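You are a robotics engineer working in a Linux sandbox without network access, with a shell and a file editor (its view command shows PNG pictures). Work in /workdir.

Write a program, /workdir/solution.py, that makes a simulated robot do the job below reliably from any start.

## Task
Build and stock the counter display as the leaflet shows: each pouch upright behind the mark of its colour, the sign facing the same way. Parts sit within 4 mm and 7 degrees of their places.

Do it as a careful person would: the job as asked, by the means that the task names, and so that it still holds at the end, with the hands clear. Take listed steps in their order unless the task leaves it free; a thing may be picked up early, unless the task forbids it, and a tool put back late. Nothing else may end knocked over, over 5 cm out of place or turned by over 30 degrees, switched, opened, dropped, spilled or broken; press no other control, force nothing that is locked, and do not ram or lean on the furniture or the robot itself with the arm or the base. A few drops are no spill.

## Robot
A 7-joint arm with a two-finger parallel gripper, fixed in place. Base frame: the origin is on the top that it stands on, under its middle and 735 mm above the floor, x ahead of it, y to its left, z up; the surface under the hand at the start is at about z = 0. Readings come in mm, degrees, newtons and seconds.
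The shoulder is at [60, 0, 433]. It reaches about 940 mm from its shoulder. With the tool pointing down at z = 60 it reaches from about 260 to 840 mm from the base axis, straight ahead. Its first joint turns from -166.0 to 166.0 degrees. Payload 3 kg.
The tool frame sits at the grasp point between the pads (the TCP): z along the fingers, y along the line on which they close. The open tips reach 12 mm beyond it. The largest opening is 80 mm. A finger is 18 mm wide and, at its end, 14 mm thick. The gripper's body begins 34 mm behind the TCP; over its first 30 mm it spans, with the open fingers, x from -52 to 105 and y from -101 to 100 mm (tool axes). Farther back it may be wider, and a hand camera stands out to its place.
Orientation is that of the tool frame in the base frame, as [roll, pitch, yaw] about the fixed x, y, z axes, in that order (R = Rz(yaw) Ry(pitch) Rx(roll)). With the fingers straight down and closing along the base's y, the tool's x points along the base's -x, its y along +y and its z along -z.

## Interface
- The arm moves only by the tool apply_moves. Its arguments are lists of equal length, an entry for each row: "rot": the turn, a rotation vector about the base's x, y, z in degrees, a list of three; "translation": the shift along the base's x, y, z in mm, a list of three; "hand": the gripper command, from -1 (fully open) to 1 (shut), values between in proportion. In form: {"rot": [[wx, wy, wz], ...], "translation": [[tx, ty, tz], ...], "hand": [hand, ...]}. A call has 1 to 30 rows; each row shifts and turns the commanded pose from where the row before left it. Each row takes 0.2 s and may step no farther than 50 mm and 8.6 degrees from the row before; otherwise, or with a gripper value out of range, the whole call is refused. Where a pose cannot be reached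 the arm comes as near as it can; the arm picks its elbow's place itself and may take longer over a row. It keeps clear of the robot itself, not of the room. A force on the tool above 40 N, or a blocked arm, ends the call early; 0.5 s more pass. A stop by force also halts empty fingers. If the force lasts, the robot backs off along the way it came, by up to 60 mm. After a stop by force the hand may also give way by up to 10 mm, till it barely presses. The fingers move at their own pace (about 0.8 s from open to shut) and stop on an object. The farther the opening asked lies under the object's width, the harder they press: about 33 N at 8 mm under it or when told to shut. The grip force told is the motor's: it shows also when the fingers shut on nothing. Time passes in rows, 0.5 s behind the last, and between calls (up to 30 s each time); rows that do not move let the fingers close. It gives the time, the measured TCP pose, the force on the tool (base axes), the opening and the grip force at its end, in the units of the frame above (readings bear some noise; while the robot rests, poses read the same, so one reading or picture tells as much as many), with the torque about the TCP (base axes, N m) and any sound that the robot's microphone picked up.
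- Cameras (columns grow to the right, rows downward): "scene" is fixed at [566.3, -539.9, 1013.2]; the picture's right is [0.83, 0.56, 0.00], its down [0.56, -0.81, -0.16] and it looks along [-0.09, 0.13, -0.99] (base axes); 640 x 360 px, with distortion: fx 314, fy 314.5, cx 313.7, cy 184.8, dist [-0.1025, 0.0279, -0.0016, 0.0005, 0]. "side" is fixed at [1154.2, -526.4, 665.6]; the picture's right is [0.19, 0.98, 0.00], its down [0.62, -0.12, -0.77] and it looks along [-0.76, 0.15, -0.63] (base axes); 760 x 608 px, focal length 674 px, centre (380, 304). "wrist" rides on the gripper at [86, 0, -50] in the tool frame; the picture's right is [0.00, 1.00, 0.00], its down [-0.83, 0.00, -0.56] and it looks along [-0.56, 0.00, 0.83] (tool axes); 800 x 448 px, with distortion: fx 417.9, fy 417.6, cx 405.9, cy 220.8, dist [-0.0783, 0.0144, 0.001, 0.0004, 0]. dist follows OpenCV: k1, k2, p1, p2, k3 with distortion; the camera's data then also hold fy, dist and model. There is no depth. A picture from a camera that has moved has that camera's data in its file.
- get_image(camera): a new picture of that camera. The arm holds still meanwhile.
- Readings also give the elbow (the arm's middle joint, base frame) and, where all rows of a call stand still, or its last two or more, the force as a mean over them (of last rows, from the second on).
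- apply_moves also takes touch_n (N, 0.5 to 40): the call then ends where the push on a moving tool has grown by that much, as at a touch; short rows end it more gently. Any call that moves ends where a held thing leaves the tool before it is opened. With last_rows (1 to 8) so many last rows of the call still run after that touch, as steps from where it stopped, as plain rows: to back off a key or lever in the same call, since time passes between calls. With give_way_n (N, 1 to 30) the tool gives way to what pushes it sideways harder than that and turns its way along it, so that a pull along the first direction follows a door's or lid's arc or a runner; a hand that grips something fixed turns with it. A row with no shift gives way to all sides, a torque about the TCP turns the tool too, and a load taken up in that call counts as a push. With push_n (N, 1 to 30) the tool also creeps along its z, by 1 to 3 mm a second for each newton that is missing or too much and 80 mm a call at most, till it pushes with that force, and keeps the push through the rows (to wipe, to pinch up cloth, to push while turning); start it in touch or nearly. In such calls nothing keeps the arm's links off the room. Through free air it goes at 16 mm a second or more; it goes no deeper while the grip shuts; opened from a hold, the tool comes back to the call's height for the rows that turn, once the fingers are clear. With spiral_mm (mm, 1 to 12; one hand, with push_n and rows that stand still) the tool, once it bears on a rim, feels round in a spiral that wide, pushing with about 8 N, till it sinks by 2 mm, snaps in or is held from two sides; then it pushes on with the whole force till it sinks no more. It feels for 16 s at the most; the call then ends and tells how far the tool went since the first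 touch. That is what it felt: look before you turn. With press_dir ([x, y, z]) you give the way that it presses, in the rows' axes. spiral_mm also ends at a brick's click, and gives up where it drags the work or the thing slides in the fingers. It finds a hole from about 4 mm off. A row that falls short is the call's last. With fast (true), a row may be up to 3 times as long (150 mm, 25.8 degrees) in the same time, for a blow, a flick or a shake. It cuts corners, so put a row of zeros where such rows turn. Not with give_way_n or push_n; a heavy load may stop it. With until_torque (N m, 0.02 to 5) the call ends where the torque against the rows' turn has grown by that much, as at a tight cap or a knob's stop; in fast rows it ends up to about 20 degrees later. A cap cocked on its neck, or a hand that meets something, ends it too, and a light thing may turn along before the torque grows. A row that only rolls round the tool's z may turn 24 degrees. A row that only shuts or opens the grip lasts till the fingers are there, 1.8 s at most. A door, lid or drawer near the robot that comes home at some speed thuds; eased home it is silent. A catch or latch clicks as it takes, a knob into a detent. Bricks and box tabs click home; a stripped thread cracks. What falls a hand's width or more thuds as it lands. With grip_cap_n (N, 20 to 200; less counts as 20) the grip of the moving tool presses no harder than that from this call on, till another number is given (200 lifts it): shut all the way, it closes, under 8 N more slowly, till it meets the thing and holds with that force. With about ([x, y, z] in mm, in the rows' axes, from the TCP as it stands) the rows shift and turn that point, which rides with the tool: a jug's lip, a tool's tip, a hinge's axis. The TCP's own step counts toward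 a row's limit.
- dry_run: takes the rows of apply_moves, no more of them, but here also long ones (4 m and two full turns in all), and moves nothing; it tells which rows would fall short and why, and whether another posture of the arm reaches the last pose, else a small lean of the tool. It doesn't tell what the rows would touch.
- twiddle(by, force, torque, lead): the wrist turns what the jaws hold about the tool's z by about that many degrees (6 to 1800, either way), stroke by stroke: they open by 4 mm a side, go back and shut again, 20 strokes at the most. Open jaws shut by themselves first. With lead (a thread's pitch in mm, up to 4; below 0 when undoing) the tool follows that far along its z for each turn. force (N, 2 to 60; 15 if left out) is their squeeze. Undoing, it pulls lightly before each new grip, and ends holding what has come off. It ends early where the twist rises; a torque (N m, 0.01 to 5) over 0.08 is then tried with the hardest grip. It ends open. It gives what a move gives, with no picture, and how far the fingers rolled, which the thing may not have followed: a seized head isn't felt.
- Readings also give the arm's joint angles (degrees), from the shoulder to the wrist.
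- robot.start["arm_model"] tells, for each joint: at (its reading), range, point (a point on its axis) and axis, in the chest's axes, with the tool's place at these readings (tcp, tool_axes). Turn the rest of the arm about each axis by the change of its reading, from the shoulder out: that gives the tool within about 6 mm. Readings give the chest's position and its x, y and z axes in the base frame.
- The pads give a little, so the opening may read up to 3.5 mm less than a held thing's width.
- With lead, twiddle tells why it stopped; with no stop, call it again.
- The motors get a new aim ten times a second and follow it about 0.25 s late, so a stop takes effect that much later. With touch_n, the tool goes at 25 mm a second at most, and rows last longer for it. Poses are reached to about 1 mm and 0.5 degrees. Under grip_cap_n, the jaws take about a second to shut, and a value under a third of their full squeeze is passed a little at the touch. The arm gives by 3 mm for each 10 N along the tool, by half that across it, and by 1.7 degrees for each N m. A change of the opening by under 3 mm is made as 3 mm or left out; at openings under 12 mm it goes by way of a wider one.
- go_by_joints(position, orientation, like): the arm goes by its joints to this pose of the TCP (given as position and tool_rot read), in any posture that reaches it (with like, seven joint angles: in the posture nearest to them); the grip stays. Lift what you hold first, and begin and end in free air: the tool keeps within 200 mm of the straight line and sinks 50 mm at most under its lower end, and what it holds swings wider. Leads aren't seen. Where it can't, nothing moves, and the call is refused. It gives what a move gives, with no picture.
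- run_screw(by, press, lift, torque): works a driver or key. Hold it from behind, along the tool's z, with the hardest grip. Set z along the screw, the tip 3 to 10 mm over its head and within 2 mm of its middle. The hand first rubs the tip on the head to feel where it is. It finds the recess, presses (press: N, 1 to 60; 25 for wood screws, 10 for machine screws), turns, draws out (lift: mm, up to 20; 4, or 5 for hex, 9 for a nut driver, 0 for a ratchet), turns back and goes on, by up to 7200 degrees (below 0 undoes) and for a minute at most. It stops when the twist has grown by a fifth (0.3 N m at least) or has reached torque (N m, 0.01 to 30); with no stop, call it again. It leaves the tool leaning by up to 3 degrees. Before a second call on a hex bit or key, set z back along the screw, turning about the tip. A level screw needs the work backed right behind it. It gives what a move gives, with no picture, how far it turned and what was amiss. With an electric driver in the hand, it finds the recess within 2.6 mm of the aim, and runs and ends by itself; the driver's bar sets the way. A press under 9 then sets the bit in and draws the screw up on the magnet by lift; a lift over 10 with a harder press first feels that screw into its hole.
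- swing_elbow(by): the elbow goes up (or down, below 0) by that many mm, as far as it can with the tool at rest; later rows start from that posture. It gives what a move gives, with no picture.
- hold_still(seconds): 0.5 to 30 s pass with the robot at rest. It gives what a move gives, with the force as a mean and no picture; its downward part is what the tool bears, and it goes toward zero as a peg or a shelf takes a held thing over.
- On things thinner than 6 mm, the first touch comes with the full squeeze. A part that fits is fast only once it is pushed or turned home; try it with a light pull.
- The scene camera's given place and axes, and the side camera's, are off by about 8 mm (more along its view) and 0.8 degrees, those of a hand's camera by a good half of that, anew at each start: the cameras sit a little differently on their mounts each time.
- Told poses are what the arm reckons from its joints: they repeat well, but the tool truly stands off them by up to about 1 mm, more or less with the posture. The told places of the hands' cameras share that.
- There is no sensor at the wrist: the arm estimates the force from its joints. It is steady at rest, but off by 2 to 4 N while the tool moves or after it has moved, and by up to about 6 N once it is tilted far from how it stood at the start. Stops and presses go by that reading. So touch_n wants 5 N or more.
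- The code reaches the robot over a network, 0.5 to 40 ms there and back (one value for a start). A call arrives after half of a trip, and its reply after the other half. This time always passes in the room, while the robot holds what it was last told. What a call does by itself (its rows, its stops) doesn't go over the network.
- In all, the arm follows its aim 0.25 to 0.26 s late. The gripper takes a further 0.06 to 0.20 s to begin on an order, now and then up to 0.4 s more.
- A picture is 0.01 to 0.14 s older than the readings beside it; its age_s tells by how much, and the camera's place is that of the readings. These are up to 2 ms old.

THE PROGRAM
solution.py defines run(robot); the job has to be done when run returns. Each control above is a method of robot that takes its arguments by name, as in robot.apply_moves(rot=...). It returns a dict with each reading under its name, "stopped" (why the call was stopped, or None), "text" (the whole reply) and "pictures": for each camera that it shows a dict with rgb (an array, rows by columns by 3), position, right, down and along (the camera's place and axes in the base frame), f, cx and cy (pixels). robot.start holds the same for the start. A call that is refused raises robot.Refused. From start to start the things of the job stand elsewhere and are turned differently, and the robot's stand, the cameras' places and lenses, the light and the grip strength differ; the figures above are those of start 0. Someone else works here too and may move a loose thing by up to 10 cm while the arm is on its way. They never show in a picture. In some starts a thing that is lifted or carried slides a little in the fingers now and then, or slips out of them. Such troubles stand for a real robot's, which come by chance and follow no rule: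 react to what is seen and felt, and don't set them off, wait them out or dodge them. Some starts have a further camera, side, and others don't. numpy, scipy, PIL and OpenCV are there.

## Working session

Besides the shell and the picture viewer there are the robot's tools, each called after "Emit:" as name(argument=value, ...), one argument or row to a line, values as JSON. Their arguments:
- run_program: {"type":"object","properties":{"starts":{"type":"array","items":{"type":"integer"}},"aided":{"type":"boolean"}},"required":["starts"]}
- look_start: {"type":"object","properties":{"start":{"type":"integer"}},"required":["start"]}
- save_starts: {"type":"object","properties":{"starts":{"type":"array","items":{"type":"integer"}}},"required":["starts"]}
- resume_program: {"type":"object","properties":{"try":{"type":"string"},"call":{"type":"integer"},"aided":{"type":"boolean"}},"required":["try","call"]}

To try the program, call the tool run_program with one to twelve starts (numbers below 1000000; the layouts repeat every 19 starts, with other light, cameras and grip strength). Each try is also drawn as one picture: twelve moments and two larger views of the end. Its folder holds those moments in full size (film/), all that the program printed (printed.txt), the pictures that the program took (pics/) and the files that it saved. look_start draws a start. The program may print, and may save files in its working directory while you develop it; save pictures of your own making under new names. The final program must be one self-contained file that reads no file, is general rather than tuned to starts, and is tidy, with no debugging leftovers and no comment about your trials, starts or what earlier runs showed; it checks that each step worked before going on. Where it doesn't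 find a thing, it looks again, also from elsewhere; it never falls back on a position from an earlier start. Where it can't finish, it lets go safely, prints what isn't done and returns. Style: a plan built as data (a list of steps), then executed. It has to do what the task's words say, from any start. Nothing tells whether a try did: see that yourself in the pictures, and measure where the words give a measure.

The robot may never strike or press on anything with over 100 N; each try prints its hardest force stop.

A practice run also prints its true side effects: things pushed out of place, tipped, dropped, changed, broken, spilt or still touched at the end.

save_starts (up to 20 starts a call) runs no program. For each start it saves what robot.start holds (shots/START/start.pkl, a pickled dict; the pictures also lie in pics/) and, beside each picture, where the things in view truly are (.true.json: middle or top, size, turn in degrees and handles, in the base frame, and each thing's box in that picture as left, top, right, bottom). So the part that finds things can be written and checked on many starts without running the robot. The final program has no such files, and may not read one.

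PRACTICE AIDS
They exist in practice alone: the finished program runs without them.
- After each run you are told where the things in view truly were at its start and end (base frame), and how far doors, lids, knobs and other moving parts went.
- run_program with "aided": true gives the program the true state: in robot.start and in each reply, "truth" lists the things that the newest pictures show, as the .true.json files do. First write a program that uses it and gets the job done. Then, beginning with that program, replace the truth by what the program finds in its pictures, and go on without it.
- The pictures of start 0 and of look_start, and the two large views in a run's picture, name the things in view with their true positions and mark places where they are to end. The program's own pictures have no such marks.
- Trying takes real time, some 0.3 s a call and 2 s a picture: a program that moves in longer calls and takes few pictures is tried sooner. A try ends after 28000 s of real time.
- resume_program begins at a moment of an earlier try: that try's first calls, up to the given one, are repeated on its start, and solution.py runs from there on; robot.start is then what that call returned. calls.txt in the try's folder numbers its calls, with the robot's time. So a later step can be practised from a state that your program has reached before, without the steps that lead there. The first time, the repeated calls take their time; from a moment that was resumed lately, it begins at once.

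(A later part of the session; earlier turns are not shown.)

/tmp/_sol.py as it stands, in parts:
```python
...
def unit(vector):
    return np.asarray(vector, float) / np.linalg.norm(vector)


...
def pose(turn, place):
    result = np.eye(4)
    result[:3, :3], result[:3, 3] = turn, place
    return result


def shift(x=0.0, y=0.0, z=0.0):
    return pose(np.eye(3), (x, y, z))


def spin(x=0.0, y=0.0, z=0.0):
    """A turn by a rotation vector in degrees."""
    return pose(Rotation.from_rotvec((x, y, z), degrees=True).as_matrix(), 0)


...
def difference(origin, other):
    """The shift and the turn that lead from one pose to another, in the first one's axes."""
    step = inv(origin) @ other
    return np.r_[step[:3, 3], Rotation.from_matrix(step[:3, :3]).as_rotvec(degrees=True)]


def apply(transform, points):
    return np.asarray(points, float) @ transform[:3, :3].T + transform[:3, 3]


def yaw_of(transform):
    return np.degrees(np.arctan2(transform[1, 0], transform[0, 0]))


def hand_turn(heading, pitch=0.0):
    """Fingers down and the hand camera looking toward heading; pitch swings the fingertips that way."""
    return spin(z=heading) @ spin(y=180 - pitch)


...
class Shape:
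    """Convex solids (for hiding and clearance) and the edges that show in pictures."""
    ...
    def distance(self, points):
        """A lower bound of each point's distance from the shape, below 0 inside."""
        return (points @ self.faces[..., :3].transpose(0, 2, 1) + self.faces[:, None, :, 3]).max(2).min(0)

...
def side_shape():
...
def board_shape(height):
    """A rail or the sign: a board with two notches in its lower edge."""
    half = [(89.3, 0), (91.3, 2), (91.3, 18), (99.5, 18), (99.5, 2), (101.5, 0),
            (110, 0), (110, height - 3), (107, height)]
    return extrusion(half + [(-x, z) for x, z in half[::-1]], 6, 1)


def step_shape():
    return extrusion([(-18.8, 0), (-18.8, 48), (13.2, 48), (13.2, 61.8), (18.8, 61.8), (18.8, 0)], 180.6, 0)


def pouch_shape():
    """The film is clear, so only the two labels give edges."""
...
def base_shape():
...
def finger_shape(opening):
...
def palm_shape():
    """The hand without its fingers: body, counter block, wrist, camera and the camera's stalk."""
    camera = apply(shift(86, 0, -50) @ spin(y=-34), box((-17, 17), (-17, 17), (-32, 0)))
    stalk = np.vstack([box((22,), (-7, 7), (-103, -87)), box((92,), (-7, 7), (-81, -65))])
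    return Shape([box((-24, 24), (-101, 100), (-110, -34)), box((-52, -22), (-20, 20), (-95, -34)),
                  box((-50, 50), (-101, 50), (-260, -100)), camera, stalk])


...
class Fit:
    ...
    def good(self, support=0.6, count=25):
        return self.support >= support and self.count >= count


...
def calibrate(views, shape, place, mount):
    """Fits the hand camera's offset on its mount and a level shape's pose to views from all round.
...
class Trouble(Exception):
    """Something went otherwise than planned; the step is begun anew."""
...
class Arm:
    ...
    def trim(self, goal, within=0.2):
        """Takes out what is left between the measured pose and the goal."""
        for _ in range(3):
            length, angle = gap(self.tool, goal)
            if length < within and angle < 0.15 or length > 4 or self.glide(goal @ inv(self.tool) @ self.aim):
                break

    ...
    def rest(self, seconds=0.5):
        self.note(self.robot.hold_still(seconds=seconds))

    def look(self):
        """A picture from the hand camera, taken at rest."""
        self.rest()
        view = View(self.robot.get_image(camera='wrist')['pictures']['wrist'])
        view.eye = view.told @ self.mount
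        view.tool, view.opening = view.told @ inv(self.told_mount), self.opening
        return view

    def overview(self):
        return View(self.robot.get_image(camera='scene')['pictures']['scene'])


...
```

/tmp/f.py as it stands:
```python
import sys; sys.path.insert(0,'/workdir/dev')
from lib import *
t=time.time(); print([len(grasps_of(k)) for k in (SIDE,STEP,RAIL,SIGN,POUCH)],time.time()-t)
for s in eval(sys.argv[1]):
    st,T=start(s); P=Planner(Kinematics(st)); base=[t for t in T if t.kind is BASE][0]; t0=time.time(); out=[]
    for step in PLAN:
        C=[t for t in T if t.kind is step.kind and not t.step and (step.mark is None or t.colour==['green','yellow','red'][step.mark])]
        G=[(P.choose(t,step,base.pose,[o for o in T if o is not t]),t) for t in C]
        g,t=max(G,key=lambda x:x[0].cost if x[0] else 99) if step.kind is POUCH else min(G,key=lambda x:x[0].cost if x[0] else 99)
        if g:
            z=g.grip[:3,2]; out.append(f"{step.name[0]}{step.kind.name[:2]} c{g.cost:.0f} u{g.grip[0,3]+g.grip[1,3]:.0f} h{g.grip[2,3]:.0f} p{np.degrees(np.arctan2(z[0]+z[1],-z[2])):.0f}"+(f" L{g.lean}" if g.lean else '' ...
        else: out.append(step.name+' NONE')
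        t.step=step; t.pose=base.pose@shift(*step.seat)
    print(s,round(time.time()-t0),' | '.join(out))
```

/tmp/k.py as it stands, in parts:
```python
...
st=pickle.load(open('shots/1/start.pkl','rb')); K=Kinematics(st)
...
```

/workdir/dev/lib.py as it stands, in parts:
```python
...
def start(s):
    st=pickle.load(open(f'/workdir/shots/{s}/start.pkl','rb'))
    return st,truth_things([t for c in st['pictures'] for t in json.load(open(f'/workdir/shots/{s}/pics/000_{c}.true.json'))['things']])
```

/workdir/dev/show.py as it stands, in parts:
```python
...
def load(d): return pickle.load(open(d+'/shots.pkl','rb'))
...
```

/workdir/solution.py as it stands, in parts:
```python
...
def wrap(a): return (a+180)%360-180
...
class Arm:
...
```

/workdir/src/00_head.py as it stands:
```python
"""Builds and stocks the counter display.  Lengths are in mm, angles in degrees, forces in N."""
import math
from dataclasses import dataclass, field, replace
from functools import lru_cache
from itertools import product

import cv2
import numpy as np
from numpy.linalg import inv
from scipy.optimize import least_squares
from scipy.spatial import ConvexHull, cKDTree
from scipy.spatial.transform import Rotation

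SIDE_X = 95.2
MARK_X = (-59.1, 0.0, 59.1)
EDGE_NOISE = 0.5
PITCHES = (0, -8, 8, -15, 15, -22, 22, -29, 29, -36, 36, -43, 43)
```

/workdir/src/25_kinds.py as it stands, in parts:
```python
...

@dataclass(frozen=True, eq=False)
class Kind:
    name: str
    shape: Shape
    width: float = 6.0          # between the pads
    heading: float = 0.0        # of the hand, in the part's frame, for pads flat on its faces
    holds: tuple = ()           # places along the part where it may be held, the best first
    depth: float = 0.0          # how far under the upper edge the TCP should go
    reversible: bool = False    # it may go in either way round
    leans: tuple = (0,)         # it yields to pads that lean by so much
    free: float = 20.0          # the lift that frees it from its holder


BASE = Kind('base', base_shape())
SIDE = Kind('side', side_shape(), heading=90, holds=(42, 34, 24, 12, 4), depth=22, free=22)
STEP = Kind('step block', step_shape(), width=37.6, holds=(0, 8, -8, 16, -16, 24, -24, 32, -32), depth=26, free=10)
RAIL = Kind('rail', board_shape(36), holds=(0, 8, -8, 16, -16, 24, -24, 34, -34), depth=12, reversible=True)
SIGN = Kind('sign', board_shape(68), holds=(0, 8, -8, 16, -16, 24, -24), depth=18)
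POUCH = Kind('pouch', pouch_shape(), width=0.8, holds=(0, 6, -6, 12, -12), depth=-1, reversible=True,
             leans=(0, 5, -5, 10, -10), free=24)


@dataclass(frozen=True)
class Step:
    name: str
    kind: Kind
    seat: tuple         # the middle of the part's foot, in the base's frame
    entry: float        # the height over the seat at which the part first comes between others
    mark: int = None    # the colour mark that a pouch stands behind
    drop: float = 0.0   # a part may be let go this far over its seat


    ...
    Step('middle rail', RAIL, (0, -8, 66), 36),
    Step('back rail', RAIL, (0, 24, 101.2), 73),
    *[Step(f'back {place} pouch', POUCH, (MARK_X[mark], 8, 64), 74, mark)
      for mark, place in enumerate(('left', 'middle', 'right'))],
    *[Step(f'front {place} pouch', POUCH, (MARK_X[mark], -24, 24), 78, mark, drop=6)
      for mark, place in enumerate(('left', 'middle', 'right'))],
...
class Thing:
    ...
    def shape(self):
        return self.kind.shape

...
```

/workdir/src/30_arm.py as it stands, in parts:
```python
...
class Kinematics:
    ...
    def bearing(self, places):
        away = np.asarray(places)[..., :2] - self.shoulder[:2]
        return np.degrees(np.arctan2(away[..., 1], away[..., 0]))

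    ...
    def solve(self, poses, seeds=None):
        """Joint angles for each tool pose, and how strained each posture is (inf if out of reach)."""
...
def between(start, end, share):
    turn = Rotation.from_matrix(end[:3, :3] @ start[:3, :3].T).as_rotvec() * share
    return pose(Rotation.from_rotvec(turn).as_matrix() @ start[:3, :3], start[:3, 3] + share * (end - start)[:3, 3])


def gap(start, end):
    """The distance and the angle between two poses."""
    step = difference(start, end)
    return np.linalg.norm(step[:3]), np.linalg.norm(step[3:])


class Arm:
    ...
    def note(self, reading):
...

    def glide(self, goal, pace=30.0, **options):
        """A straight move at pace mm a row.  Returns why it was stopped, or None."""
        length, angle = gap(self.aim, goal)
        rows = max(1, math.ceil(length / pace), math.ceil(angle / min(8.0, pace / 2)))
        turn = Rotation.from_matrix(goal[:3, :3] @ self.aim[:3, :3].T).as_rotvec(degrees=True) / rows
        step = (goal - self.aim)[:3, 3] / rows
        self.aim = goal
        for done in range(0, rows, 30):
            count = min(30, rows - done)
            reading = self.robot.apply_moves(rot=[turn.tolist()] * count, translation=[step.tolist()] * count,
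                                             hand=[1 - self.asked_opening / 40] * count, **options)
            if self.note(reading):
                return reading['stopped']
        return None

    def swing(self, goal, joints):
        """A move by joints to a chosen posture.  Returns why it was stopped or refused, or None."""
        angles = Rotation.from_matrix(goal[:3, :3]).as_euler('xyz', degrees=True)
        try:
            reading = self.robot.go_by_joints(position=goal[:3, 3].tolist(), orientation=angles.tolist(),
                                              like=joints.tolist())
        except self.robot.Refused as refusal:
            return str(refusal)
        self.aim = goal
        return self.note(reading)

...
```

View /tmp/v.png

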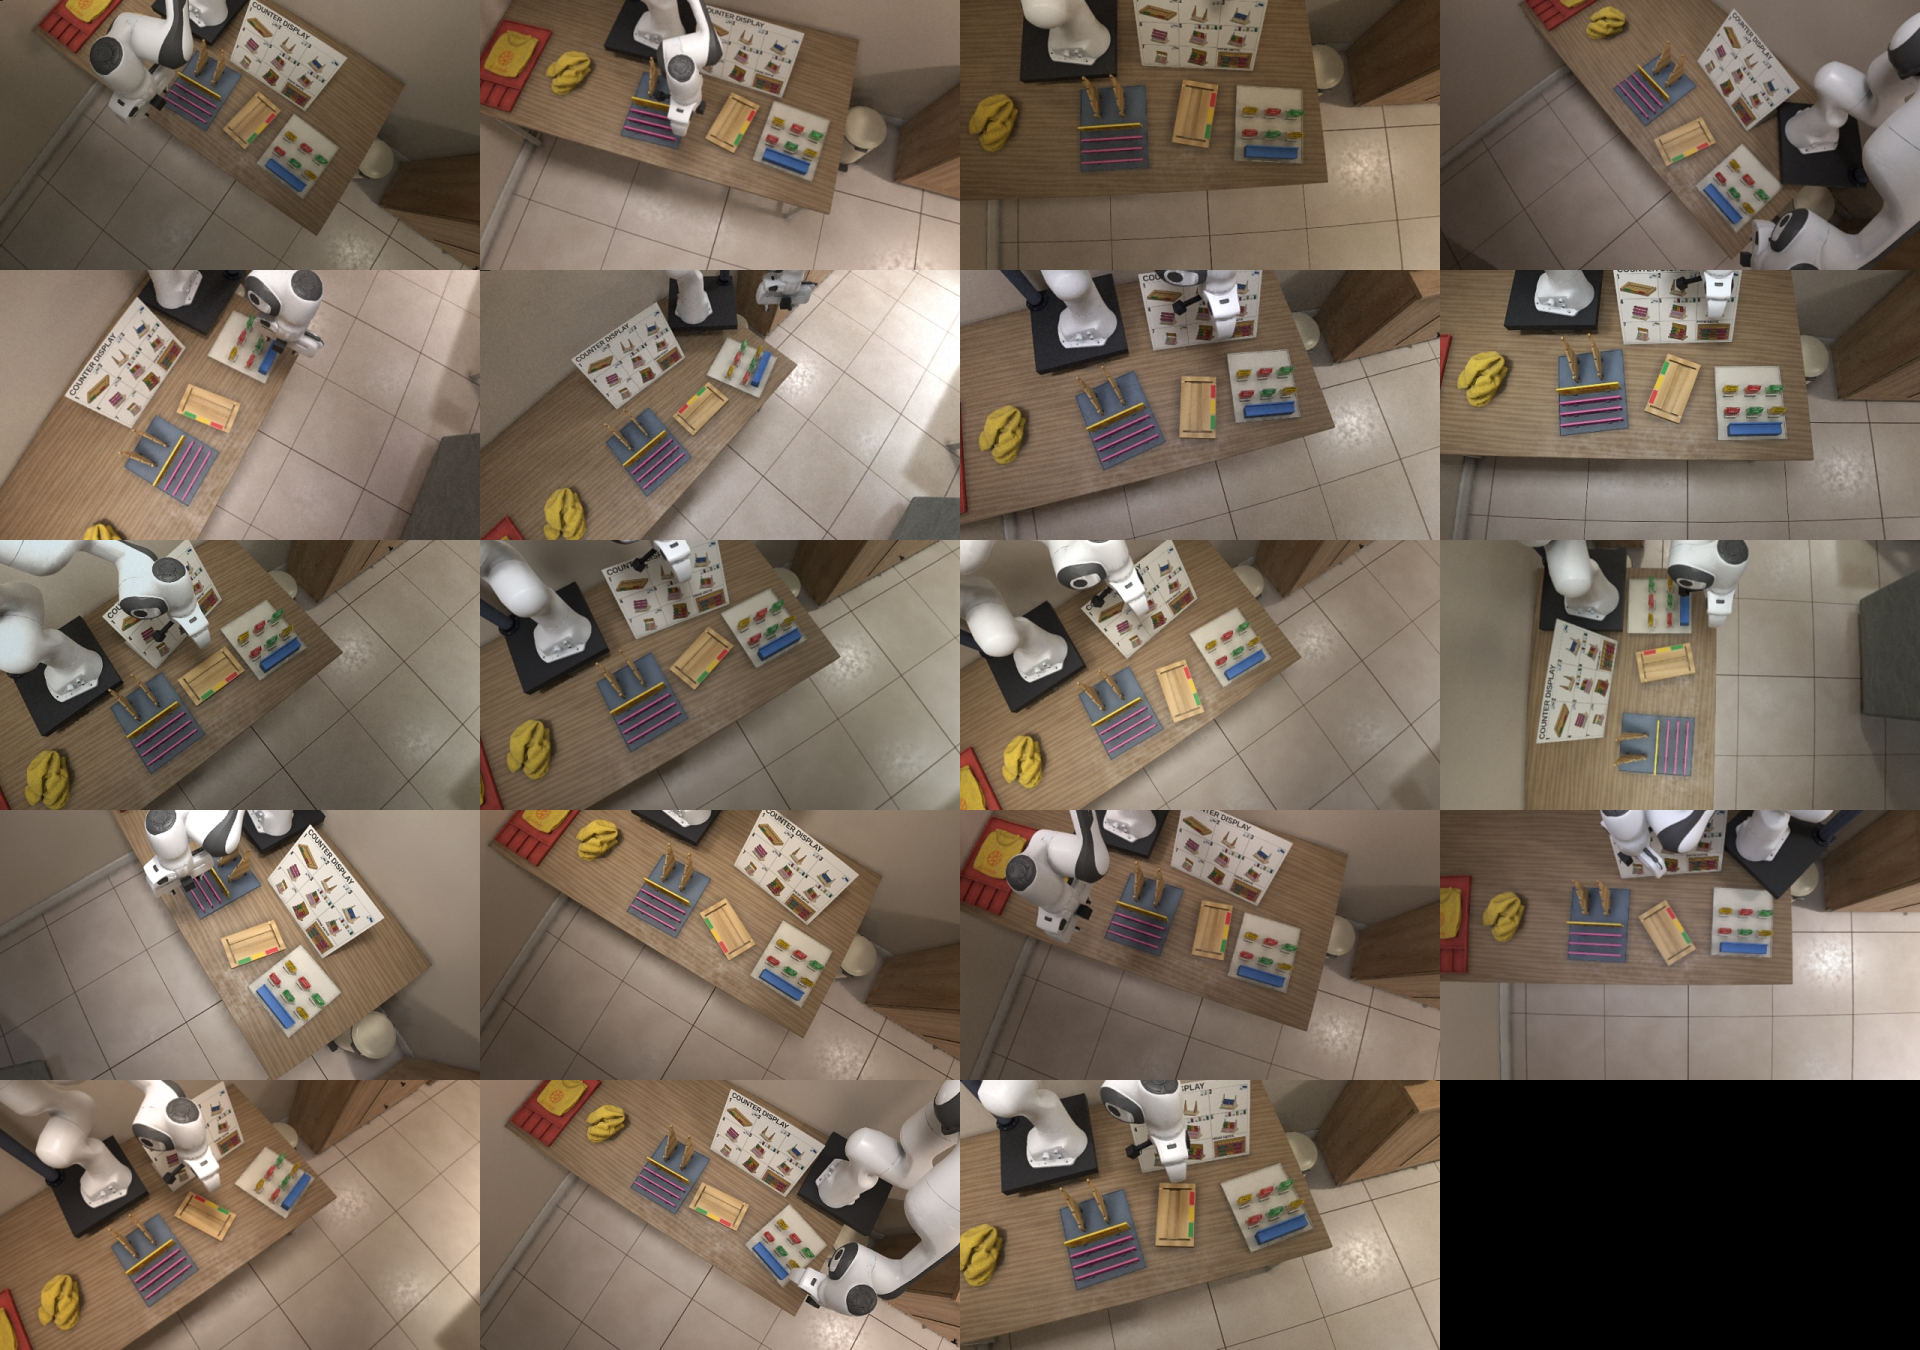

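```bash
cd /workdir; python3 - <<'E'
import re
p='src/25_kinds.py'; s=open(p).read()
a=s.index('@dataclass(frozen=True, eq=False)'); b=s.index('@dataclass(frozen=True)\nclass Step')
s=s[:a]+'''@dataclass(frozen=True, eq=False)
class Kind:
    name: str
    shape: Shape
    colours: tuple
    holds: tuple = ()           # places (x, y) on its upper edge where it may be held, the best first
    depth: float = 0.0          # how far under that edge the fingertips may go
    heading: float = 0.0        # of the hand, in the part's frame, for pads flat on its faces
    reversible: bool = False    # it may go in either way round
    leans: tuple = (0,)         # it yields to pads that lean by so much
    free: float = 22.0          # the lift that frees it from its holder


def holds(*places, y=0):
    return ((0, y), *[(sign * x, y) for x in places for sign in (1, -1)])


BASE = Kind('base', base_shape(), ('green', 'yellow', 'red'))
SIDE = Kind('side', side_shape(), ('card',), tuple((0, y) for y in (42, 34, 24, 12, 4)), 34, heading=90)
STEP = Kind('step block', step_shape(), ('blue',), holds(12, 24, 32, 38, y=16), 12)
RAIL = Kind('rail', board_shape(36), ('pink',), holds(8, 16, 24, 34), 24, reversible=True)
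SIGN = Kind('sign', board_shape(68), ('yellow',), holds(8, 16, 24), 30)
POUCH = Kind('pouch', pouch_shape(), BASE.colours, holds(6, 12), 11, reversible=True, leans=(0, 5, -5, 10, -10))


'''+s[b:]
s=s.replace("(0, 24, 101.2), 73)","(0, 24, 101.2), 36)").replace("drop=6","drop=7")
open(p,'w').write(s)

p='src/00_head.py'; s=open(p).read()
s+='''AJAR = 16.0         # the opening with which the fingers go round a part
FLOOR = 6.0         # of the trays
TOUCH = 7.0
'''
open(p,'w').write(s)

p='src/30_arm.py'; s=open(p).read()
a=s.index('    def glide('); b=s.index('    def swing(')
s=s[:a]+'''    def glide(self, *goals, pace=30.0, **options):
        """Straight moves through the goals at pace mm a row.  Returns why they were stopped, or None."""
        rows = []
        for goal in goals:
            length, angle = gap(self.aim, goal)
            count = max(1, math.ceil(length / pace), math.ceil(angle / min(8.0, pace / 2)))
            turn = Rotation.from_matrix(goal[:3, :3] @ self.aim[:3, :3].T).as_rotvec(degrees=True)
            rows += [((turn / count).tolist(), ((goal - self.aim)[:3, 3] / count).tolist())] * count
            self.aim = goal
        for first in range(0, len(rows), 30):
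            turns, shifts = map(list, zip(*rows[first:first + 30]))
            hand = [1 - self.asked_opening / 40] * len(turns)
            if self.note(self.robot.apply_moves(rot=turns, translation=shifts, hand=hand, **options)):
                return self.reading['stopped']
        return None

'''+s[b:]
open(p,'w').write(s)
E
cat > src/40_planner.py <<'E'


# ---------------------------------------------------------------- grasps and paths

PALM = palm_shape()
STAND = Shape([box((-225, 155), (-135, 225), (70, 102)), box((-70, 135), (-80, 80), (100, 520))])


def cloud_of(things):
    """Points all over the things and the robot's own stand."""
    return np.vstack([STAND.skin[STAND.skin[:, 0] > -80]] + [apply(thing.pose, thing.shape.skin) for thing in things])


def clearance(shape, place, cloud, enough):
    """The least distance of a shape from the cloud and the table top, up to enough."""
    low, high = shape.corners.min(0) - enough, shape.corners.max(0) + enough
    corners = apply(place, box(*zip(low, high)))
    cloud = cloud[((cloud > corners.min(0)) & (cloud < corners.max(0))).all(1)]
    local = apply(inv(place), cloud)
    local = local[((local > low) & (local < high)).all(1)]
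    return min(enough, apply(place, shape.corners)[:, 2].min(), shape.distance(local).min(initial=enough))


class Hand:
    """The room taken by the hand, with its fingers at some opening, and by the thing that it holds."""

    def __init__(self, opening=AJAR, load=None, grip=None):
        self.solids = [(PALM, np.eye(4)), (finger_shape(round(opening)), np.eye(4))]
        if load is not None:
            self.solids.append((load.shape, inv(grip)))

    def room(self, tool, cloud, enough=12.0):
        return min(clearance(shape, tool @ place, cloud, enough) for shape, place in self.solids)

    def lowest(self, tool):
        return min(apply(tool @ place, shape.corners)[:, 2].min() for shape, place in self.solids)


@dataclass
class Grasp:
    grip: np.ndarray            # the tool in the part's frame, once it is held
    lean: float = 0.0           # how the pads lean against the part as they shut
    cost: float = 0.0
    seat: np.ndarray = None     # the part in the base's frame as it is let go

    def pick(self, place):
        return place @ self.grip @ spin(x=self.lean)


@lru_cache(maxsize=None)
def grasps_of(kind):
    """The ways to hold a part from above, with the pads well on it and the palm clear of it."""
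    pad = np.array([(x, 0, z) for x in np.linspace(-8, 8, 5) for z in np.linspace(-7, 11.5, 12)])
    skin, grasps = kind.shape.skin, []
    for (rank, hold), flip, pitch in product(enumerate(kind.holds), (0, 180), PITCHES):
        top = skin[np.linalg.norm(skin[:, :2] - hold, axis=1) < 7, 2].max()
        turn = hand_turn(kind.heading + flip, pitch)
        tip = apply(turn, box((-9, 9), (0,), (12,)))[:, 2].min()
        for lift in np.arange(0, kind.depth - 7, 3):
            grip = shift(*hold, top - kind.depth + lift - tip) @ turn
            covered = (kind.shape.distance(apply(grip, pad)) < 0.01).mean()
            if covered > 0.33 and PALM.distance(apply(inv(grip), skin)).min() > 4:
                cost = (pitch / 17) ** 2 + 0.08 * rank + 4 * (1 - covered) + 0.06 * lift
                grasps += [Grasp(grip, lean, cost + (lean / 5) ** 2) for lean in kind.leans]
    return sorted(grasps, key=lambda grasp: grasp.cost)


class Planner:
    def __init__(self, kinematics):
        self.kinematics = kinematics

    @staticmethod
    def seatings(grasp, step, base, cloud):
        """The ways to set a part that is held so into its seat with the hand clear of the display."""
        hand = Hand(AJAR - 6)
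        for turn in (0, 180) if step.kind.reversible else (0,):
            for drop in np.arange(step.drop, -1, -1):
                seat = shift(z=step.drop - drop) @ shift(*step.seat) @ spin(z=turn)
                room = hand.room(base @ seat @ grasp.grip, cloud)
                if room > 1.5:
                    yield replace(grasp, seat=seat, cost=grasp.cost - 0.1 * drop + max(0, 6 - room) / 2)
                    break

    def best_seating(self, grasps, step, base, cloud):
        grasps = [seating for grasp in grasps for seating in self.seatings(grasp, step, base, cloud)]
        if not grasps:
            return None
        seated = np.array([base @ grasp.seat @ grasp.grip for grasp in grasps])
        joints, strain = self.kinematics.solve(seated)
        strain = np.maximum(strain, self.kinematics.solve(shift(z=step.entry + 25) @ seated, joints)[1])
        best = min((replace(grasp, cost=grasp.cost + extra) for grasp, extra in zip(grasps, strain)),
                   key=lambda grasp: grasp.cost)
        return best if np.isfinite(best.cost) else None

    def choose(self, thing, step, base, others):
        """The best grasp that serves both to take a part and to seat it, or None."""
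        cloud, hand = cloud_of(others), Hand()
        grasps = grasps_of(thing.kind)
        picks = np.array([grasp.pick(thing.pose) for grasp in grasps])
        joints, strain = self.kinematics.solve(picks)
        fit = np.flatnonzero(np.isfinite(strain))
        if len(fit):
            freed = self.kinematics.solve(shift(z=thing.kind.free) @ picks[fit], joints[fit])[1]
            strain[fit] = np.maximum(strain[fit], freed)
        ranked = sorted((grasp.cost + strain[i], i) for i, grasp in enumerate(grasps) if np.isfinite(strain[i]))
        best = None
        for first in range(0, len(ranked), 20):
            if best and ranked[first][0] > best.cost - 1:
                break
            rooms = [(hand.room(picks[i], cloud), cost, i) for cost, i in ranked[first:first + 20]]
            batch = [replace(grasps[i], cost=cost + max(0, 6 - room) / 2) for room, cost, i in rooms if room > 2]
            found = self.best_seating(batch, step, base, cloud)
            if found and (not best or found.cost < best.cost):
                best = found
        return best

    def climb(self, tool, joints, hand, cloud, height):
        """Poses and postures from a pose upward till all that the hand bears is over a height."""
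        path = [(tool, joints)]
        changes = list(product((0, 25, -25), (0, 7, -7)))
        while hand.lowest(tool) < height - 1 and len(path) < 14:
            rise = min(45, height - hand.lowest(tool) + 3)
            outward = spin(z=self.kinematics.bearing(tool[:3, 3]))
            options = [shift(*tool[:3, 3]) @ outward @ shift(x=out, z=rise) @ spin(y=lean) @ outward.T
                       @ pose(tool[:3, :3], 0) for out, lean in changes]
            postures, strain = self.kinematics.solve(options, [joints] * len(options))
            costs = np.minimum(strain, 1e3) + [abs(out) / 40 + abs(lean) / 9 for out, lean in changes]
            best = next(i for i in np.argsort(costs)
                        if i == 0 or min(hand.room(between(tool, options[i], share), cloud) for share in (0.5, 1)) > 8)
            tool, joints = options[best], postures[best]
            path.append((tool, joints))
        return path

    def straight(self, start, goal, joints, hand, cloud):
        """Whether a short straight move keeps the arm at ease and the hand clear."""
        length, angle = gap(start, goal)
        if length > 260 or angle > 50:
            return False
        path = [between(start, goal, share) for share in np.linspace(0, 1, 3 + int(length / 20 + angle / 8))]
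        strain = self.kinematics.solve(path, [joints] * len(path))[1]
        rooms = [hand.room(tool, cloud, 20) for tool in path]
        return np.isfinite(strain[1:]).all() and min(rooms) > min(rooms[0], rooms[-1]) - 1

    def vantages(self, target, distance, headings, mount, hand, cloud, count=1):
        """Tool poses that show a point from far apart; the first headings are preferred."""
        tools, costs = [], []
        for (rank, heading), pitch, stretch in product(enumerate(headings), (-8, -20, 4, 16, -32, 28), (1, 1.2, 1.45)):
            turn = hand_turn(heading, pitch)
            tools.append(shift(*target - apply(turn @ mount, distance * stretch * unit((0, -0.12, 1)))) @ turn)
            costs.append(0.1 * rank + ((pitch + 8) / 20) ** 2 + 6 * (stretch - 1))
        tools = np.array(tools)
        costs = costs + self.kinematics.solve(tools)[1]
        chosen = []
        while len(chosen) < count and np.isfinite(costs.min()):
            tool = tools[costs.argmin()]
            costs[costs.argmin()] = np.inf
            if hand.room(tool, cloud, 30) >= 30:
                chosen.append(tool)
                sights = (tools @ mount)[:, :3, 2]
                costs += 6 * np.exp(-(np.linalg.norm(sights - (tool @ mount)[:3, 2], axis=1) / 0.45) ** 2)
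        return chosen
E
sed -i 's/+(f" d{g.drop:.0f}" if g.drop else .."")//' /tmp/f.py
python3 - <<'E'
s=open('/tmp/f.py').read()
s=s.replace('''(f" d{g.drop:.0f}" if g.drop else '')''','''f" d{g.seat[2,3]-step.seat[2]:.0f}"''').replace("Thing(","Thing(")
open('/tmp/f.py','w').write(s)
E
timeout 500 python3 -u /tmp/f.py "[0,2,5,11,13,14,17]"
```

```text
[384, 294, 757, 694, 1300] 4.25414252281189
0 230 lsi c3 u4 h97 p22 d0 | rsi c4 u42 h146 p0 d0 | sst c5 u-22 h66 p-8 d0 | fra c1 u16 h27 p0 d0 | mra c3 u0 h39 p0 d0 | bra c5 u16 h36 p0 d0 | bpo c2 u-6 h93 p8 d0 | bpo c4 u-12 h93 p15 d0 | bpo c2 u0 h92 p0 d0 | front left pouch NONE | front middle pouch NONE | front right pouch NONE | ssi c0 u0 h50 p0 d0
2 221 lsi c4 u4 h97 p29 d0 | rsi c5 u42 h146 p0 d0 | sst c3 u48 h65 p0 d0 | fra c1 u16 h27 p0 d0 | mra c3 u0 h39 p0 d0 | bra c5 u-24 h36 p0 d0 | bpo c2 u0 h92 p0 d0 | bpo c2 u-12 h92 p0 d0 | bpo c2 u0 h92 p0 d0 | front left pouch NONE | front middle pouch NONE | front right pouch NONE | ssi c0 u0 h50 p0 d0
```

```bash
cd /workdir; python3 - <<'E'
p='src/40_planner.py'; s=open(p).read()
s=s.replace('''        top = skin[np.linalg.norm(skin[:, :2] - hold, axis=1) < 7, 2].max()
        turn = hand_turn(kind.heading + flip, pitch)
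''','''        column = apply(shift(*hold) @ spin(z=kind.heading), box((-5, 5), (0,), np.arange(30, 170, 0.5)))
        top = column[kind.shape.distance(column) < 0.01, 2].max()
        turn = hand_turn(kind.heading + flip, pitch)
''')
a=s.index("        hand = Hand(AJAR - 6)"); b=s.index("    def best_seating")
s=s[:a]+'''        hand = Hand(AJAR - 6)
        for turn in (0, 180) if step.kind.reversible else (0,):
            seat = shift(*step.seat) @ spin(z=turn)
            room = hand.room(base @ shift(z=step.drop) @ seat @ grasp.grip, cloud)
            if room > 1.5:
                drop = next(drop for drop in range(step.drop + 1) if drop == step.drop
                            or hand.room(base @ shift(z=drop) @ seat @ grasp.grip, cloud) > 1.5)
                yield replace(grasp, seat=shift(z=drop) @ seat, cost=grasp.cost + 0.1 * drop + max(0, 6 - room) / 2)

'''+s[b:]
s=s.replace("for first in range(0, len(ranked), 20):","for first in range(0, min(len(ranked), 600), 20):")
open(p,'w').write(s)
p='src/25_kinds.py'; s=open(p).read()
s=s.replace("    drop: float = 0.0   # a part","    drop: int = 0       # a part").replace("(MARK_X[mark], 8, 64)","(MARK_X[mark], 9, 64)").replace("(MARK_X[mark], -24, 24)","(MARK_X[mark], -25, 24)")
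open(p,'w').write(s)
E
timeout 550 python3 -u /tmp/f.py "[0,2,5,11,13,14,17]"
```

```text
[474, 294, 757, 694, 800] 4.176329851150513
0 26 lsi c2 u4 h95 p22 d0 | rsi c4 u4 h96 p29 d0 | sst c5 u-22 h66 p-8 d0 | fra c1 u16 h27 p0 d0 | mra c3 u0 h39 p0 d0 | bra c5 u16 h36 p0 d0 | bpo c2 u-6 h94 p8 d0 | bpo c3 u-12 h95 p15 d0 | bpo c2 u0 h93 p0 d0 | fpo c4 u0 h93 p0 d6 | fpo c4 u0 h93 p0 d6 | fpo c4 u0 h93 p0 d6 | ssi c0 u0 h50 p0 d0
2 31 lsi c4 u4 h96 p29 d0 | rsi c5 u42 h146 p0 d0 | sst c3 u48 h64 p0 d0 | fra c1 u16 h27 p0 d0 | mra c3 u0 h39 p0 d0 | bra c5 u-24 h36 p0 d0 | bpo c2 u0 h93 p0 d0 | bpo c2 u0 h94 p8 d0 | bpo c2 u0 h93 p0 d0 | fpo c4 u0 h93 p0 d6 | fpo c4 u0 h93 p0 d6 | fpo c4 u0 h93 p0 d6 | ssi c0 u0 h50 p0 d0
5 36 lsi c1 u42 h148 p-15 d0 | rsi c1 u42 h148 p-15 d0 | sst c3 u48 h64 p0 d0 | fra c1 u16 h27 p-0 d0 | mra c3 u0 h39 p0 d0 | back rail NONE | bpo c3 u0 h95 p15 d0 | bpo c2 u0 h93 p-0 d0 | bpo c2 u0 h94 p8 d0 | fpo c4 u0 h93 p0 d6 | fpo c4 u0 h93 p-0 d6 | fpo c4 u0 h93 p0 d6 | ssi c0 u0 h50 p0 d0
11 54 lsi c0 u42 h146 p-0 d0 | rsi c0 u42 h146 p-0 d0 | sst c3 u-16 h64 p-0 d0 | fra c1 u8 h27 p-0 d0 | mra c3 u0 h39 p-0 d0 | bra c5 u0 h39 p-0 d0 | bpo c5 u6 h95 p15 d0 | bpo c5 u0 h94 p8 d0 | bpo c5 u0 h94 p8 d0 | fpo c7 u6 h97 p8 L5 d2 | fpo c7 u-6 h94 p-8 L-5 d5 | fpo c9 u-12 h97 p8 L5 d5 | ssi c0 u0 h50 p-0 d0
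13 29 lsi c2 u4 h98 p15 d0 | rsi c2 u4 h95 p22 d0 | sst c11 u-8 h66 p8 d0 | fra c1 u16 h27 p0 d0 | mra c3 u0 h39 p0 d0 | bra c5 u0 h39 p0 d0 | bpo c4 u-12 h95 p15 d0 | bpo c8 u-12 h95 p22 L5 d0 | bpo c2 u12 h93 p0 d0 | fpo c5 u6 h94 p8 d5 | fpo c4 u0 h93 p0 d6 | fpo c4 u0 h93 p0 d6 | ssi c0 u0 h50 p0 d0
14 31 lsi c2 u4 h98 p15 d0 | rsi c2 u4 h95 p22 d0 | sst c8 u-16 h64 p-0 d0 | fra c1 u34 h27 p0 d0 | mra c3 u0 h39 p0 d0 | bra c6 u0 h40 p-8 d0 | bpo c2 u-6 h94 p8 d0 | bpo c4 u-12 h95 p22 d0 | bpo c2 u0 h93 p0 d0 | fpo c4 u0 h93 p0 d6 | fpo c4 u0 h93 p0 d6 | fpo c4 u0 h93 p0 d6 | ssi c0 u0 h50 p0 d0
17 32 lsi c0 u42 h146 p-0 d0 | rsi c0 u42 h146 p-0 d0 | sst c3 u48 h64 p0 d0 | fra c1 u8 h28 p-8 d0 | mra c3 u0 h39 p-0 d0 | bra c5 u0 h39 p-0 d0 | bpo c3 u0 h95 p15 d0 | bpo c3 u0 h95 p-15 d0 | bpo c3 u0 h95 p15 d0 | fpo c5 u0 h93 p0 d6 | fpo c4 u0 h93 p0 d6 | fpo c5 u0 h93 p0 d6 | ssi c0 u0 h50 p-0 d0
```

```bash
cd /workdir; sed -i 's/^AJAR = 16.0 /AJAR = 14.0 /' src/00_head.py
python3 - <<'E'
p='/workdir/src/40_planner.py'; s=open(p).read()
s=s.replace("hand = Hand(AJAR - 6)","hand = Hand(AJAR - 4)")
s=s.replace("cost + max(0, 6 - room) / 2) for room, cost, i in rooms if room > 2]","cost + cramp(room)) for room, cost, i in rooms if room > 0.5]")
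s=s.replace("grasp.cost + 0.1 * drop + max(0, 6 - room) / 2)","grasp.cost + 0.1 * drop + cramp(room))")
s=s.replace('''class Hand:''','''def cramp(room):
    """The cost of having little clearance."""
    return max(0, 6 - room) / 2 + 4 * max(0, 2 - room)


class Hand:''')
open(p,'w').write(s)
E
cat > src/60_job.py <<'E'


# ---------------------------------------------------------------- the job

ALL_ROUND = tuple(range(0, 360, 30))
STILL = (1.5, 1.5, 0.6, 0.3, 0.3, 0.7)
IN_HAND = (1.5, 0.4, 2.5, 0.5, 2.5, 0.4)


def heading_of(tool):
    return yaw_of(tool @ spin(z=90)) - 90


def misplacement(shape, place, goal):
    """How far a shape's corners lie from where they should: sideways and in height."""
    away = apply(place, shape.corners) - apply(goal, shape.corners)
    return np.linalg.norm(away[:, :2], axis=1).max(), np.abs(away[:, 2]).max()


class Job:
    def __init__(self, robot):
        self.arm = Arm(robot)
        self.planner = Planner(self.arm.kinematics)
        self.things = []    # all that is known to stand about, the base included
        self.base = None
        self.held = None
        self.grip = None    # the tool in the frame of the held thing

    # -- moving

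    def hand(self):
        return Hand(self.arm.asked_opening if self.held is None else 6, self.held, self.grip)

    def cruise(self):
        return max([174] + [apply(thing.pose, thing.shape.corners)[:, 2].max() for thing in self.things]) + 55

    def move(self, *goals, **options):
        stopped = self.arm.glide(*goals, **options)
        if stopped:
            raise Trouble(f'a move was stopped: {stopped}')

    def travel(self, goal):
        """To a pose in free air: straight if that is easy, else up, over by the joints, and down."""
        arm, hand, cloud = self.arm, self.hand(), cloud_of(self.things)
        if self.planner.straight(arm.aim, goal, arm.joints, hand, cloud):
            return self.move(goal)
        up = self.planner.climb(arm.aim, arm.joints, hand, cloud, self.cruise())
        down = self.planner.climb(goal, arm.kinematics.solve([goal])[0][0], hand, cloud, self.cruise())[::-1]
        self.move(*[tool for tool, _ in up[1:]])
        stopped = arm.swing(*down[0])
        if stopped:
            raise Trouble(f'a swing was stopped: {stopped}')
        self.move(*[tool for tool, _ in down[1:]])

    # -- looking

    def look_at(self, target, distance, headings=ALL_ROUND, count=1):
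        tools = self.planner.vantages(target, distance, headings, self.arm.told_mount, self.hand(),
                                      cloud_of(self.things), count)
        bearing = self.arm.kinematics.bearing(target)
        views = []
        for tool in sorted(tools, key=lambda tool: wrap(bearing - heading_of(tool) + 45)):
            self.travel(tool)
            views.append(self.arm.look())
        return views

    def others(self, thing):
        return [other for other in self.things if other is not thing]

    def fit(self, thing, views, doubt=STILL):
        others = self.others(thing)
        if self.held is not None:
            others.append(replace(self.held, pose=views[-1].tool @ inv(self.grip)))
        return fit_edges(views, thing.shape, thing.pose, doubt, others)

    def measure_grip(self, view):
        """Where the held part sits between the pads."""
        fit = fit_edges([view], self.held.shape, view.tool @ inv(self.grip), IN_HAND, self.things, self.grip)
        if not fit.good(0.5, 8):
            raise Trouble(f'the {self.held.kind.name} is not in the hand as it was')
        self.grip = inv(fit.pose) @ view.tool

    def measure_display(self, views):
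        fit = self.fit(self.base, views)
        if not fit.good():
            raise Trouble('the display is not where it was')
        self.move_display(fit.pose)

    def move_display(self, place):
        change = place @ inv(self.base.pose)
        for thing in self.things:
            if thing.step or thing is self.base:
                thing.pose = change @ thing.pose

    # -- the parts of a step

    def select(self, step):
        """The part for a step and the grasp for it.  The back row gets the pouches that are harder to take."""
        loose = [thing for thing in self.things if thing.kind is step.kind and not thing.step
                 and (step.mark is None or thing.colour == self.marks[step.mark])]
        options = [(self.planner.choose(thing, step, self.base.pose, self.others(thing)), thing) for thing in loose]
        options = [option for option in options if option[0]]
        if not options:
            raise Trouble(f'no {step.kind.name} can be taken')
        return (max if step.kind is POUCH else min)(options, key=lambda option: option[0].cost)

    def take(self, thing, grasp):
        arm = self.arm
        if abs(arm.asked_opening - AJAR) > 1:
            arm.grip(AJAR)
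        heading = heading_of(grasp.pick(thing.pose))
        views = self.look_at(thing.middle, 150 + thing.shape.radius, heading + np.array([30, -30, 50, -50, 75, -75]))
        for above in (thing.kind.depth + 18, None):
            fit = self.fit(thing, views)
            if not fit.good():
                raise Trouble(f'the {thing.kind.name} is not where it was')
            thing.pose = fit.pose
            if above:
                self.travel(shift(z=above) @ grasp.pick(thing.pose))
                views.append(arm.look())
        goal = grasp.pick(thing.pose)
        self.move(shift(z=thing.kind.depth + 4) @ goal)
        self.move(goal, pace=4, touch_n=TOUCH)
        arm.trim(goal)
        arm.grip(0)
        arm.rest()
        self.things.remove(thing)
        self.held, self.grip = thing, grasp.grip
        self.move(shift(z=thing.kind.free) @ arm.aim, pace=5)
        self.measure_grip(arm.look())

    def seat(self, step, grasp):
        arm, part = self.arm, self.held

        def over(height):
            return shift(z=height) @ self.base.pose @ grasp.seat

        self.travel(over(200 - step.seat[2]) @ self.grip)
        view = arm.look()
        self.measure_grip(view)
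        self.measure_display([view])
        hover = step.entry + 4
        self.move(over(hover + 12) @ self.grip)
        self.move(over(hover) @ self.grip, pace=4, touch_n=TOUCH)
        for _ in range(5):
            view = arm.look()
            self.measure_grip(view)
            self.measure_display([view])
            place = view.tool @ inv(self.grip)
            sideways, upward = misplacement(part.shape, place, over(hover))
            if sideways < (0.25 if step.kind is SIDE else 0.6) and upward < 1:
                break
            self.move(over(hover) @ inv(place) @ arm.aim)
        goal = shift(z=over(0.3)[2, 3] - place[2, 3]) @ arm.aim
        self.move(goal, pace=2, touch_n=TOUCH)
        view = arm.look()
        self.measure_grip(view)
        part.pose, part.step = view.tool @ inv(self.grip), step

    def release(self):
        arm, part = self.arm, self.held
        arm.grip(AJAR)
        self.things.append(part)
        self.held = None
        self.move(shift(z=part.kind.depth + 12) @ arm.aim, pace=10)
        return part

    def inspect(self, part):
        heading = heading_of(self.arm.aim)
        views = self.look_at(part.middle, 270, heading + np.array([30, -30, 50, -50, 75, -75]))
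        self.measure_display(views)
        part.pose = self.base.pose @ shift(*part.step.seat) @ spin(z=180 * round(yaw_of(inv(self.base.pose) @ part.pose) / 180))
        fit = self.fit(part, views, (1.5, 1.5, 1.5, 1.5, 1, 1))
        print(part.step.name, 'off by', difference(part.pose, fit.pose).round(1), round(fit.support, 2), round(fit.count))
        part.pose = fit.pose

    def run(self):
        self.survey()
        for step in PLAN:
            grasp, thing = self.select(step)
            self.take(thing, grasp)
            self.seat(step, grasp)
            self.inspect(self.release())


def run(robot):
    Job(robot).run()
E
cat > dev/hooks.py <<'E'


# ================================================================ development hooks
import pickle, time, sys, traceback
np.set_printoptions(precision=2, suppress=True, linewidth=170)
SHOTS, TRUTH, CTX = [], {}, {}
_KINDS = {'display base': BASE, 'display side': SIDE, 'blue step block': STEP, 'pink rail': RAIL, 'yellow sign board': SIGN, 'chilli pouch': POUCH, 'lime pouch': POUCH, 'cheese pouch': POUCH}
_COL = {'chilli pouch': 'red', 'lime pouch': 'green', 'cheese pouch': 'yellow'}


class Spy:
    def __init__(self, robot):
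        self._r, self.start, self.Refused, self.n = robot, robot.start, robot.Refused, 0

    def __getattr__(self, name):
        def call(**k):
            self.n += 1
            r = getattr(self._r, name)(**k)
            if name == 'get_image':
                CTX['pic'] = r['pictures'][k['camera']]
                CTX['truth'] = r.get('truth')
            elif name != 'hold_still' and (r.get('stopped') or 'ound' in r['text'] or 'short' in r['text'] or VERBOSE):
                print(f"  [{self.n}] {name} t={r['time']} p={r['position']} F={r['wrist_force']} o={r['opening']} j={np.round(r['joint angles']).astype(int).tolist()} stop={r['stopped']}",
                      [l for l in r['text'].split('\n') if 'ound' in l or 'short' in l])
            return r
        return call


def _keep(view, cam):
    job = CTX['job']
    pic = dict(CTX['pic']); pic['rgb'] = cv2.imencode('.jpg', np.ascontiguousarray(pic['rgb'][..., ::-1]), [cv2.IMWRITE_JPEG_QUALITY, 97, cv2.IMWRITE_JPEG_SAMPLING_FACTOR, cv2.IMWRITE_JPEG_SAMPLING_FACTOR_444])[1]
    stack = [f.name for f in traceback.extract_stack() if f.name not in ('look', '_look', '_keep', 'wrapped', '_overview', '<listcomp>')][-3:]
    SHOTS.append(dict(pic=pic, cam=cam, call=job.arm.robot.n, tool=view.tool, opening=view.opening, mount=job.arm.mount, stack=stack, truth=CTX['truth'],
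                      things=[(t.kind.name, t.pose, t.colour, t.step and t.step.name) for t in job.things],
                      held=job.held and (job.held.kind.name, job.grip, job.held.colour)))
    view.number = len(SHOTS) - 1
    return view


_look0, _over0, _fit0 = Arm.look, Arm.overview, fit_edges
Arm.look = lambda self: _keep(_look0(self), 'wrist')
Arm.overview = lambda self: _keep(_over0(self), 'scene')


def fit_edges(views, shape, place, doubt, others=(), pivot=None):
    f = _fit0(views, shape, place, doubt, others, pivot)
    who = sys._getframe(1).f_code.co_name
    if who in LOGFITS:
        piv = shift(*shape.middle) if pivot is None else pivot
        name = [k.name for k in _KINDS.values() if k.shape is shape]
        print(f"    fit {who} {name[:1]} v{[getattr(v, 'number', -1) for v in views]} d={difference(place @ piv, f.pose @ piv)} s={f.support:.2f} n={f.count:.0f} sd={f.spread}")
    return f


def _traced(name):
    f = getattr(Job, name)

    def wrapped(self, *a, **k):
        t = time.process_time()
        print(f"[{self.arm.robot.n}] t={self.arm.reading['time']} {name}", *[x.name for x in a if isinstance(x, Step)])
        r = f(self, *a, **k)
        if name == 'select':
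            g = r[0]; print('    grasp', g.grip[:3, 3], 'z', g.grip[:3, 2], 'x', g.grip[:3, 0], 'lean', g.lean, 'cost %.1f' % g.cost, 'at', r[1].pose[:3, 3], 'seat', g.seat[:3, 3], 'cpu %.1f' % (time.process_time() - t))
        return r
    setattr(Job, name, wrapped)


for _n in TRACED:
    _traced(_n)


def run(robot):
    t = time.process_time()
    job = CTX['job'] = Job(Spy(robot))
    try:
        job.run()
    except Exception:
        print(traceback.format_exc()[-1500:])
    print('END calls', job.arm.robot.n, 'pics', len(SHOTS), 'time', job.arm.reading['time'], 'cpu %.0f' % (time.process_time() - t))
    pickle.dump(SHOTS, open('shots.pkl', 'wb'))
E
cat > dev/aided.py <<'E'


def _truth_things(L):
    D = {(t['name'], tuple(t['centre'])): t for t in L if t['name'] in _KINDS}
    return [Thing(_KINDS[t['name']], shift(*t['centre'][:2], t['foot_top_z'][0]) @ spin(z=t['yaw']), _COL.get(t['name'])) for t in D.values()]


def _survey(self):
    arm = self.arm
    T = _truth_things(arm.robot.start['truth'])
    self.move(shift(z=max(0, 350 - arm.aim[2, 3])) @ arm.aim)
    arm.overview()
    self.base = [t for t in T if t.kind is BASE][0]
    self.things = [self.base]
    views = self.look_at(self.base.middle, 480, count=2)
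    arm.overview()
    views = self.look_at(self.base.middle, 310, count=6)
    arm.mount, self.base.pose, quality = calibrate(views, BASE.shape, self.base.pose, arm.mount)
    print('mount', difference(np.eye(4), arm.mount), 'quality', quality, 'base', difference(np.eye(4), self.base.pose))
    self.marks = BASE.colours
    self.things = T
    for kinds in ((SIDE, RAIL, SIGN), (STEP, POUCH)):
        G = [t for t in T if t.kind in kinds]
        views = self.look_at(np.mean([t.middle for t in G], 0), 400, count=3)
        for t in G:
            t.pose = self.fit(t, views, (2, 2, 1, .3, .3, 1.5)).pose


Job.survey = _survey
E
cat > dev/build.sh <<'E'
#!/bin/bash
# usage: build.sh [final | extra dev files...]
cd /workdir
if [ "$1" = final ]; then cat src/*.py > solution.py; else
{ cat src/*.py; cat dev/conf.py dev/hooks.py; for f in "$@"; do cat dev/$f.py; done; } > solution.py; fi
python3 -m py_compile solution.py && wc -l solution.py
E
chmod +x dev/build.sh
cat > dev/conf.py <<'E'

VERBOSE = False
LOGFITS = ('fit', 'measure_grip')
TRACED = ('select', 'take', 'seat', 'release', 'inspect')
E
dev/build.sh aided; python3 -c "
import pickle; st=pickle.load(open('/workdir/shots/0/start.pkl','rb')); print(st.keys())"; grep -n "truth" runs/004_start14/solution.py | head
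```

```text
1114 solution.py
dict_keys(['stopped', 'text', 'time', 'position', 'tool_rot', 'wrist_force', 'torque', 'opening', 'grip_force', 'joint angles', 'elbow', 'chest position', 'chest axes', 'pictures', 'arm_model'])
24:        s.shots.append((name,o['pictures'][cam],{k:o.get(k) for k in ('position','tool_rot','opening','joint angles','truth')}))
```

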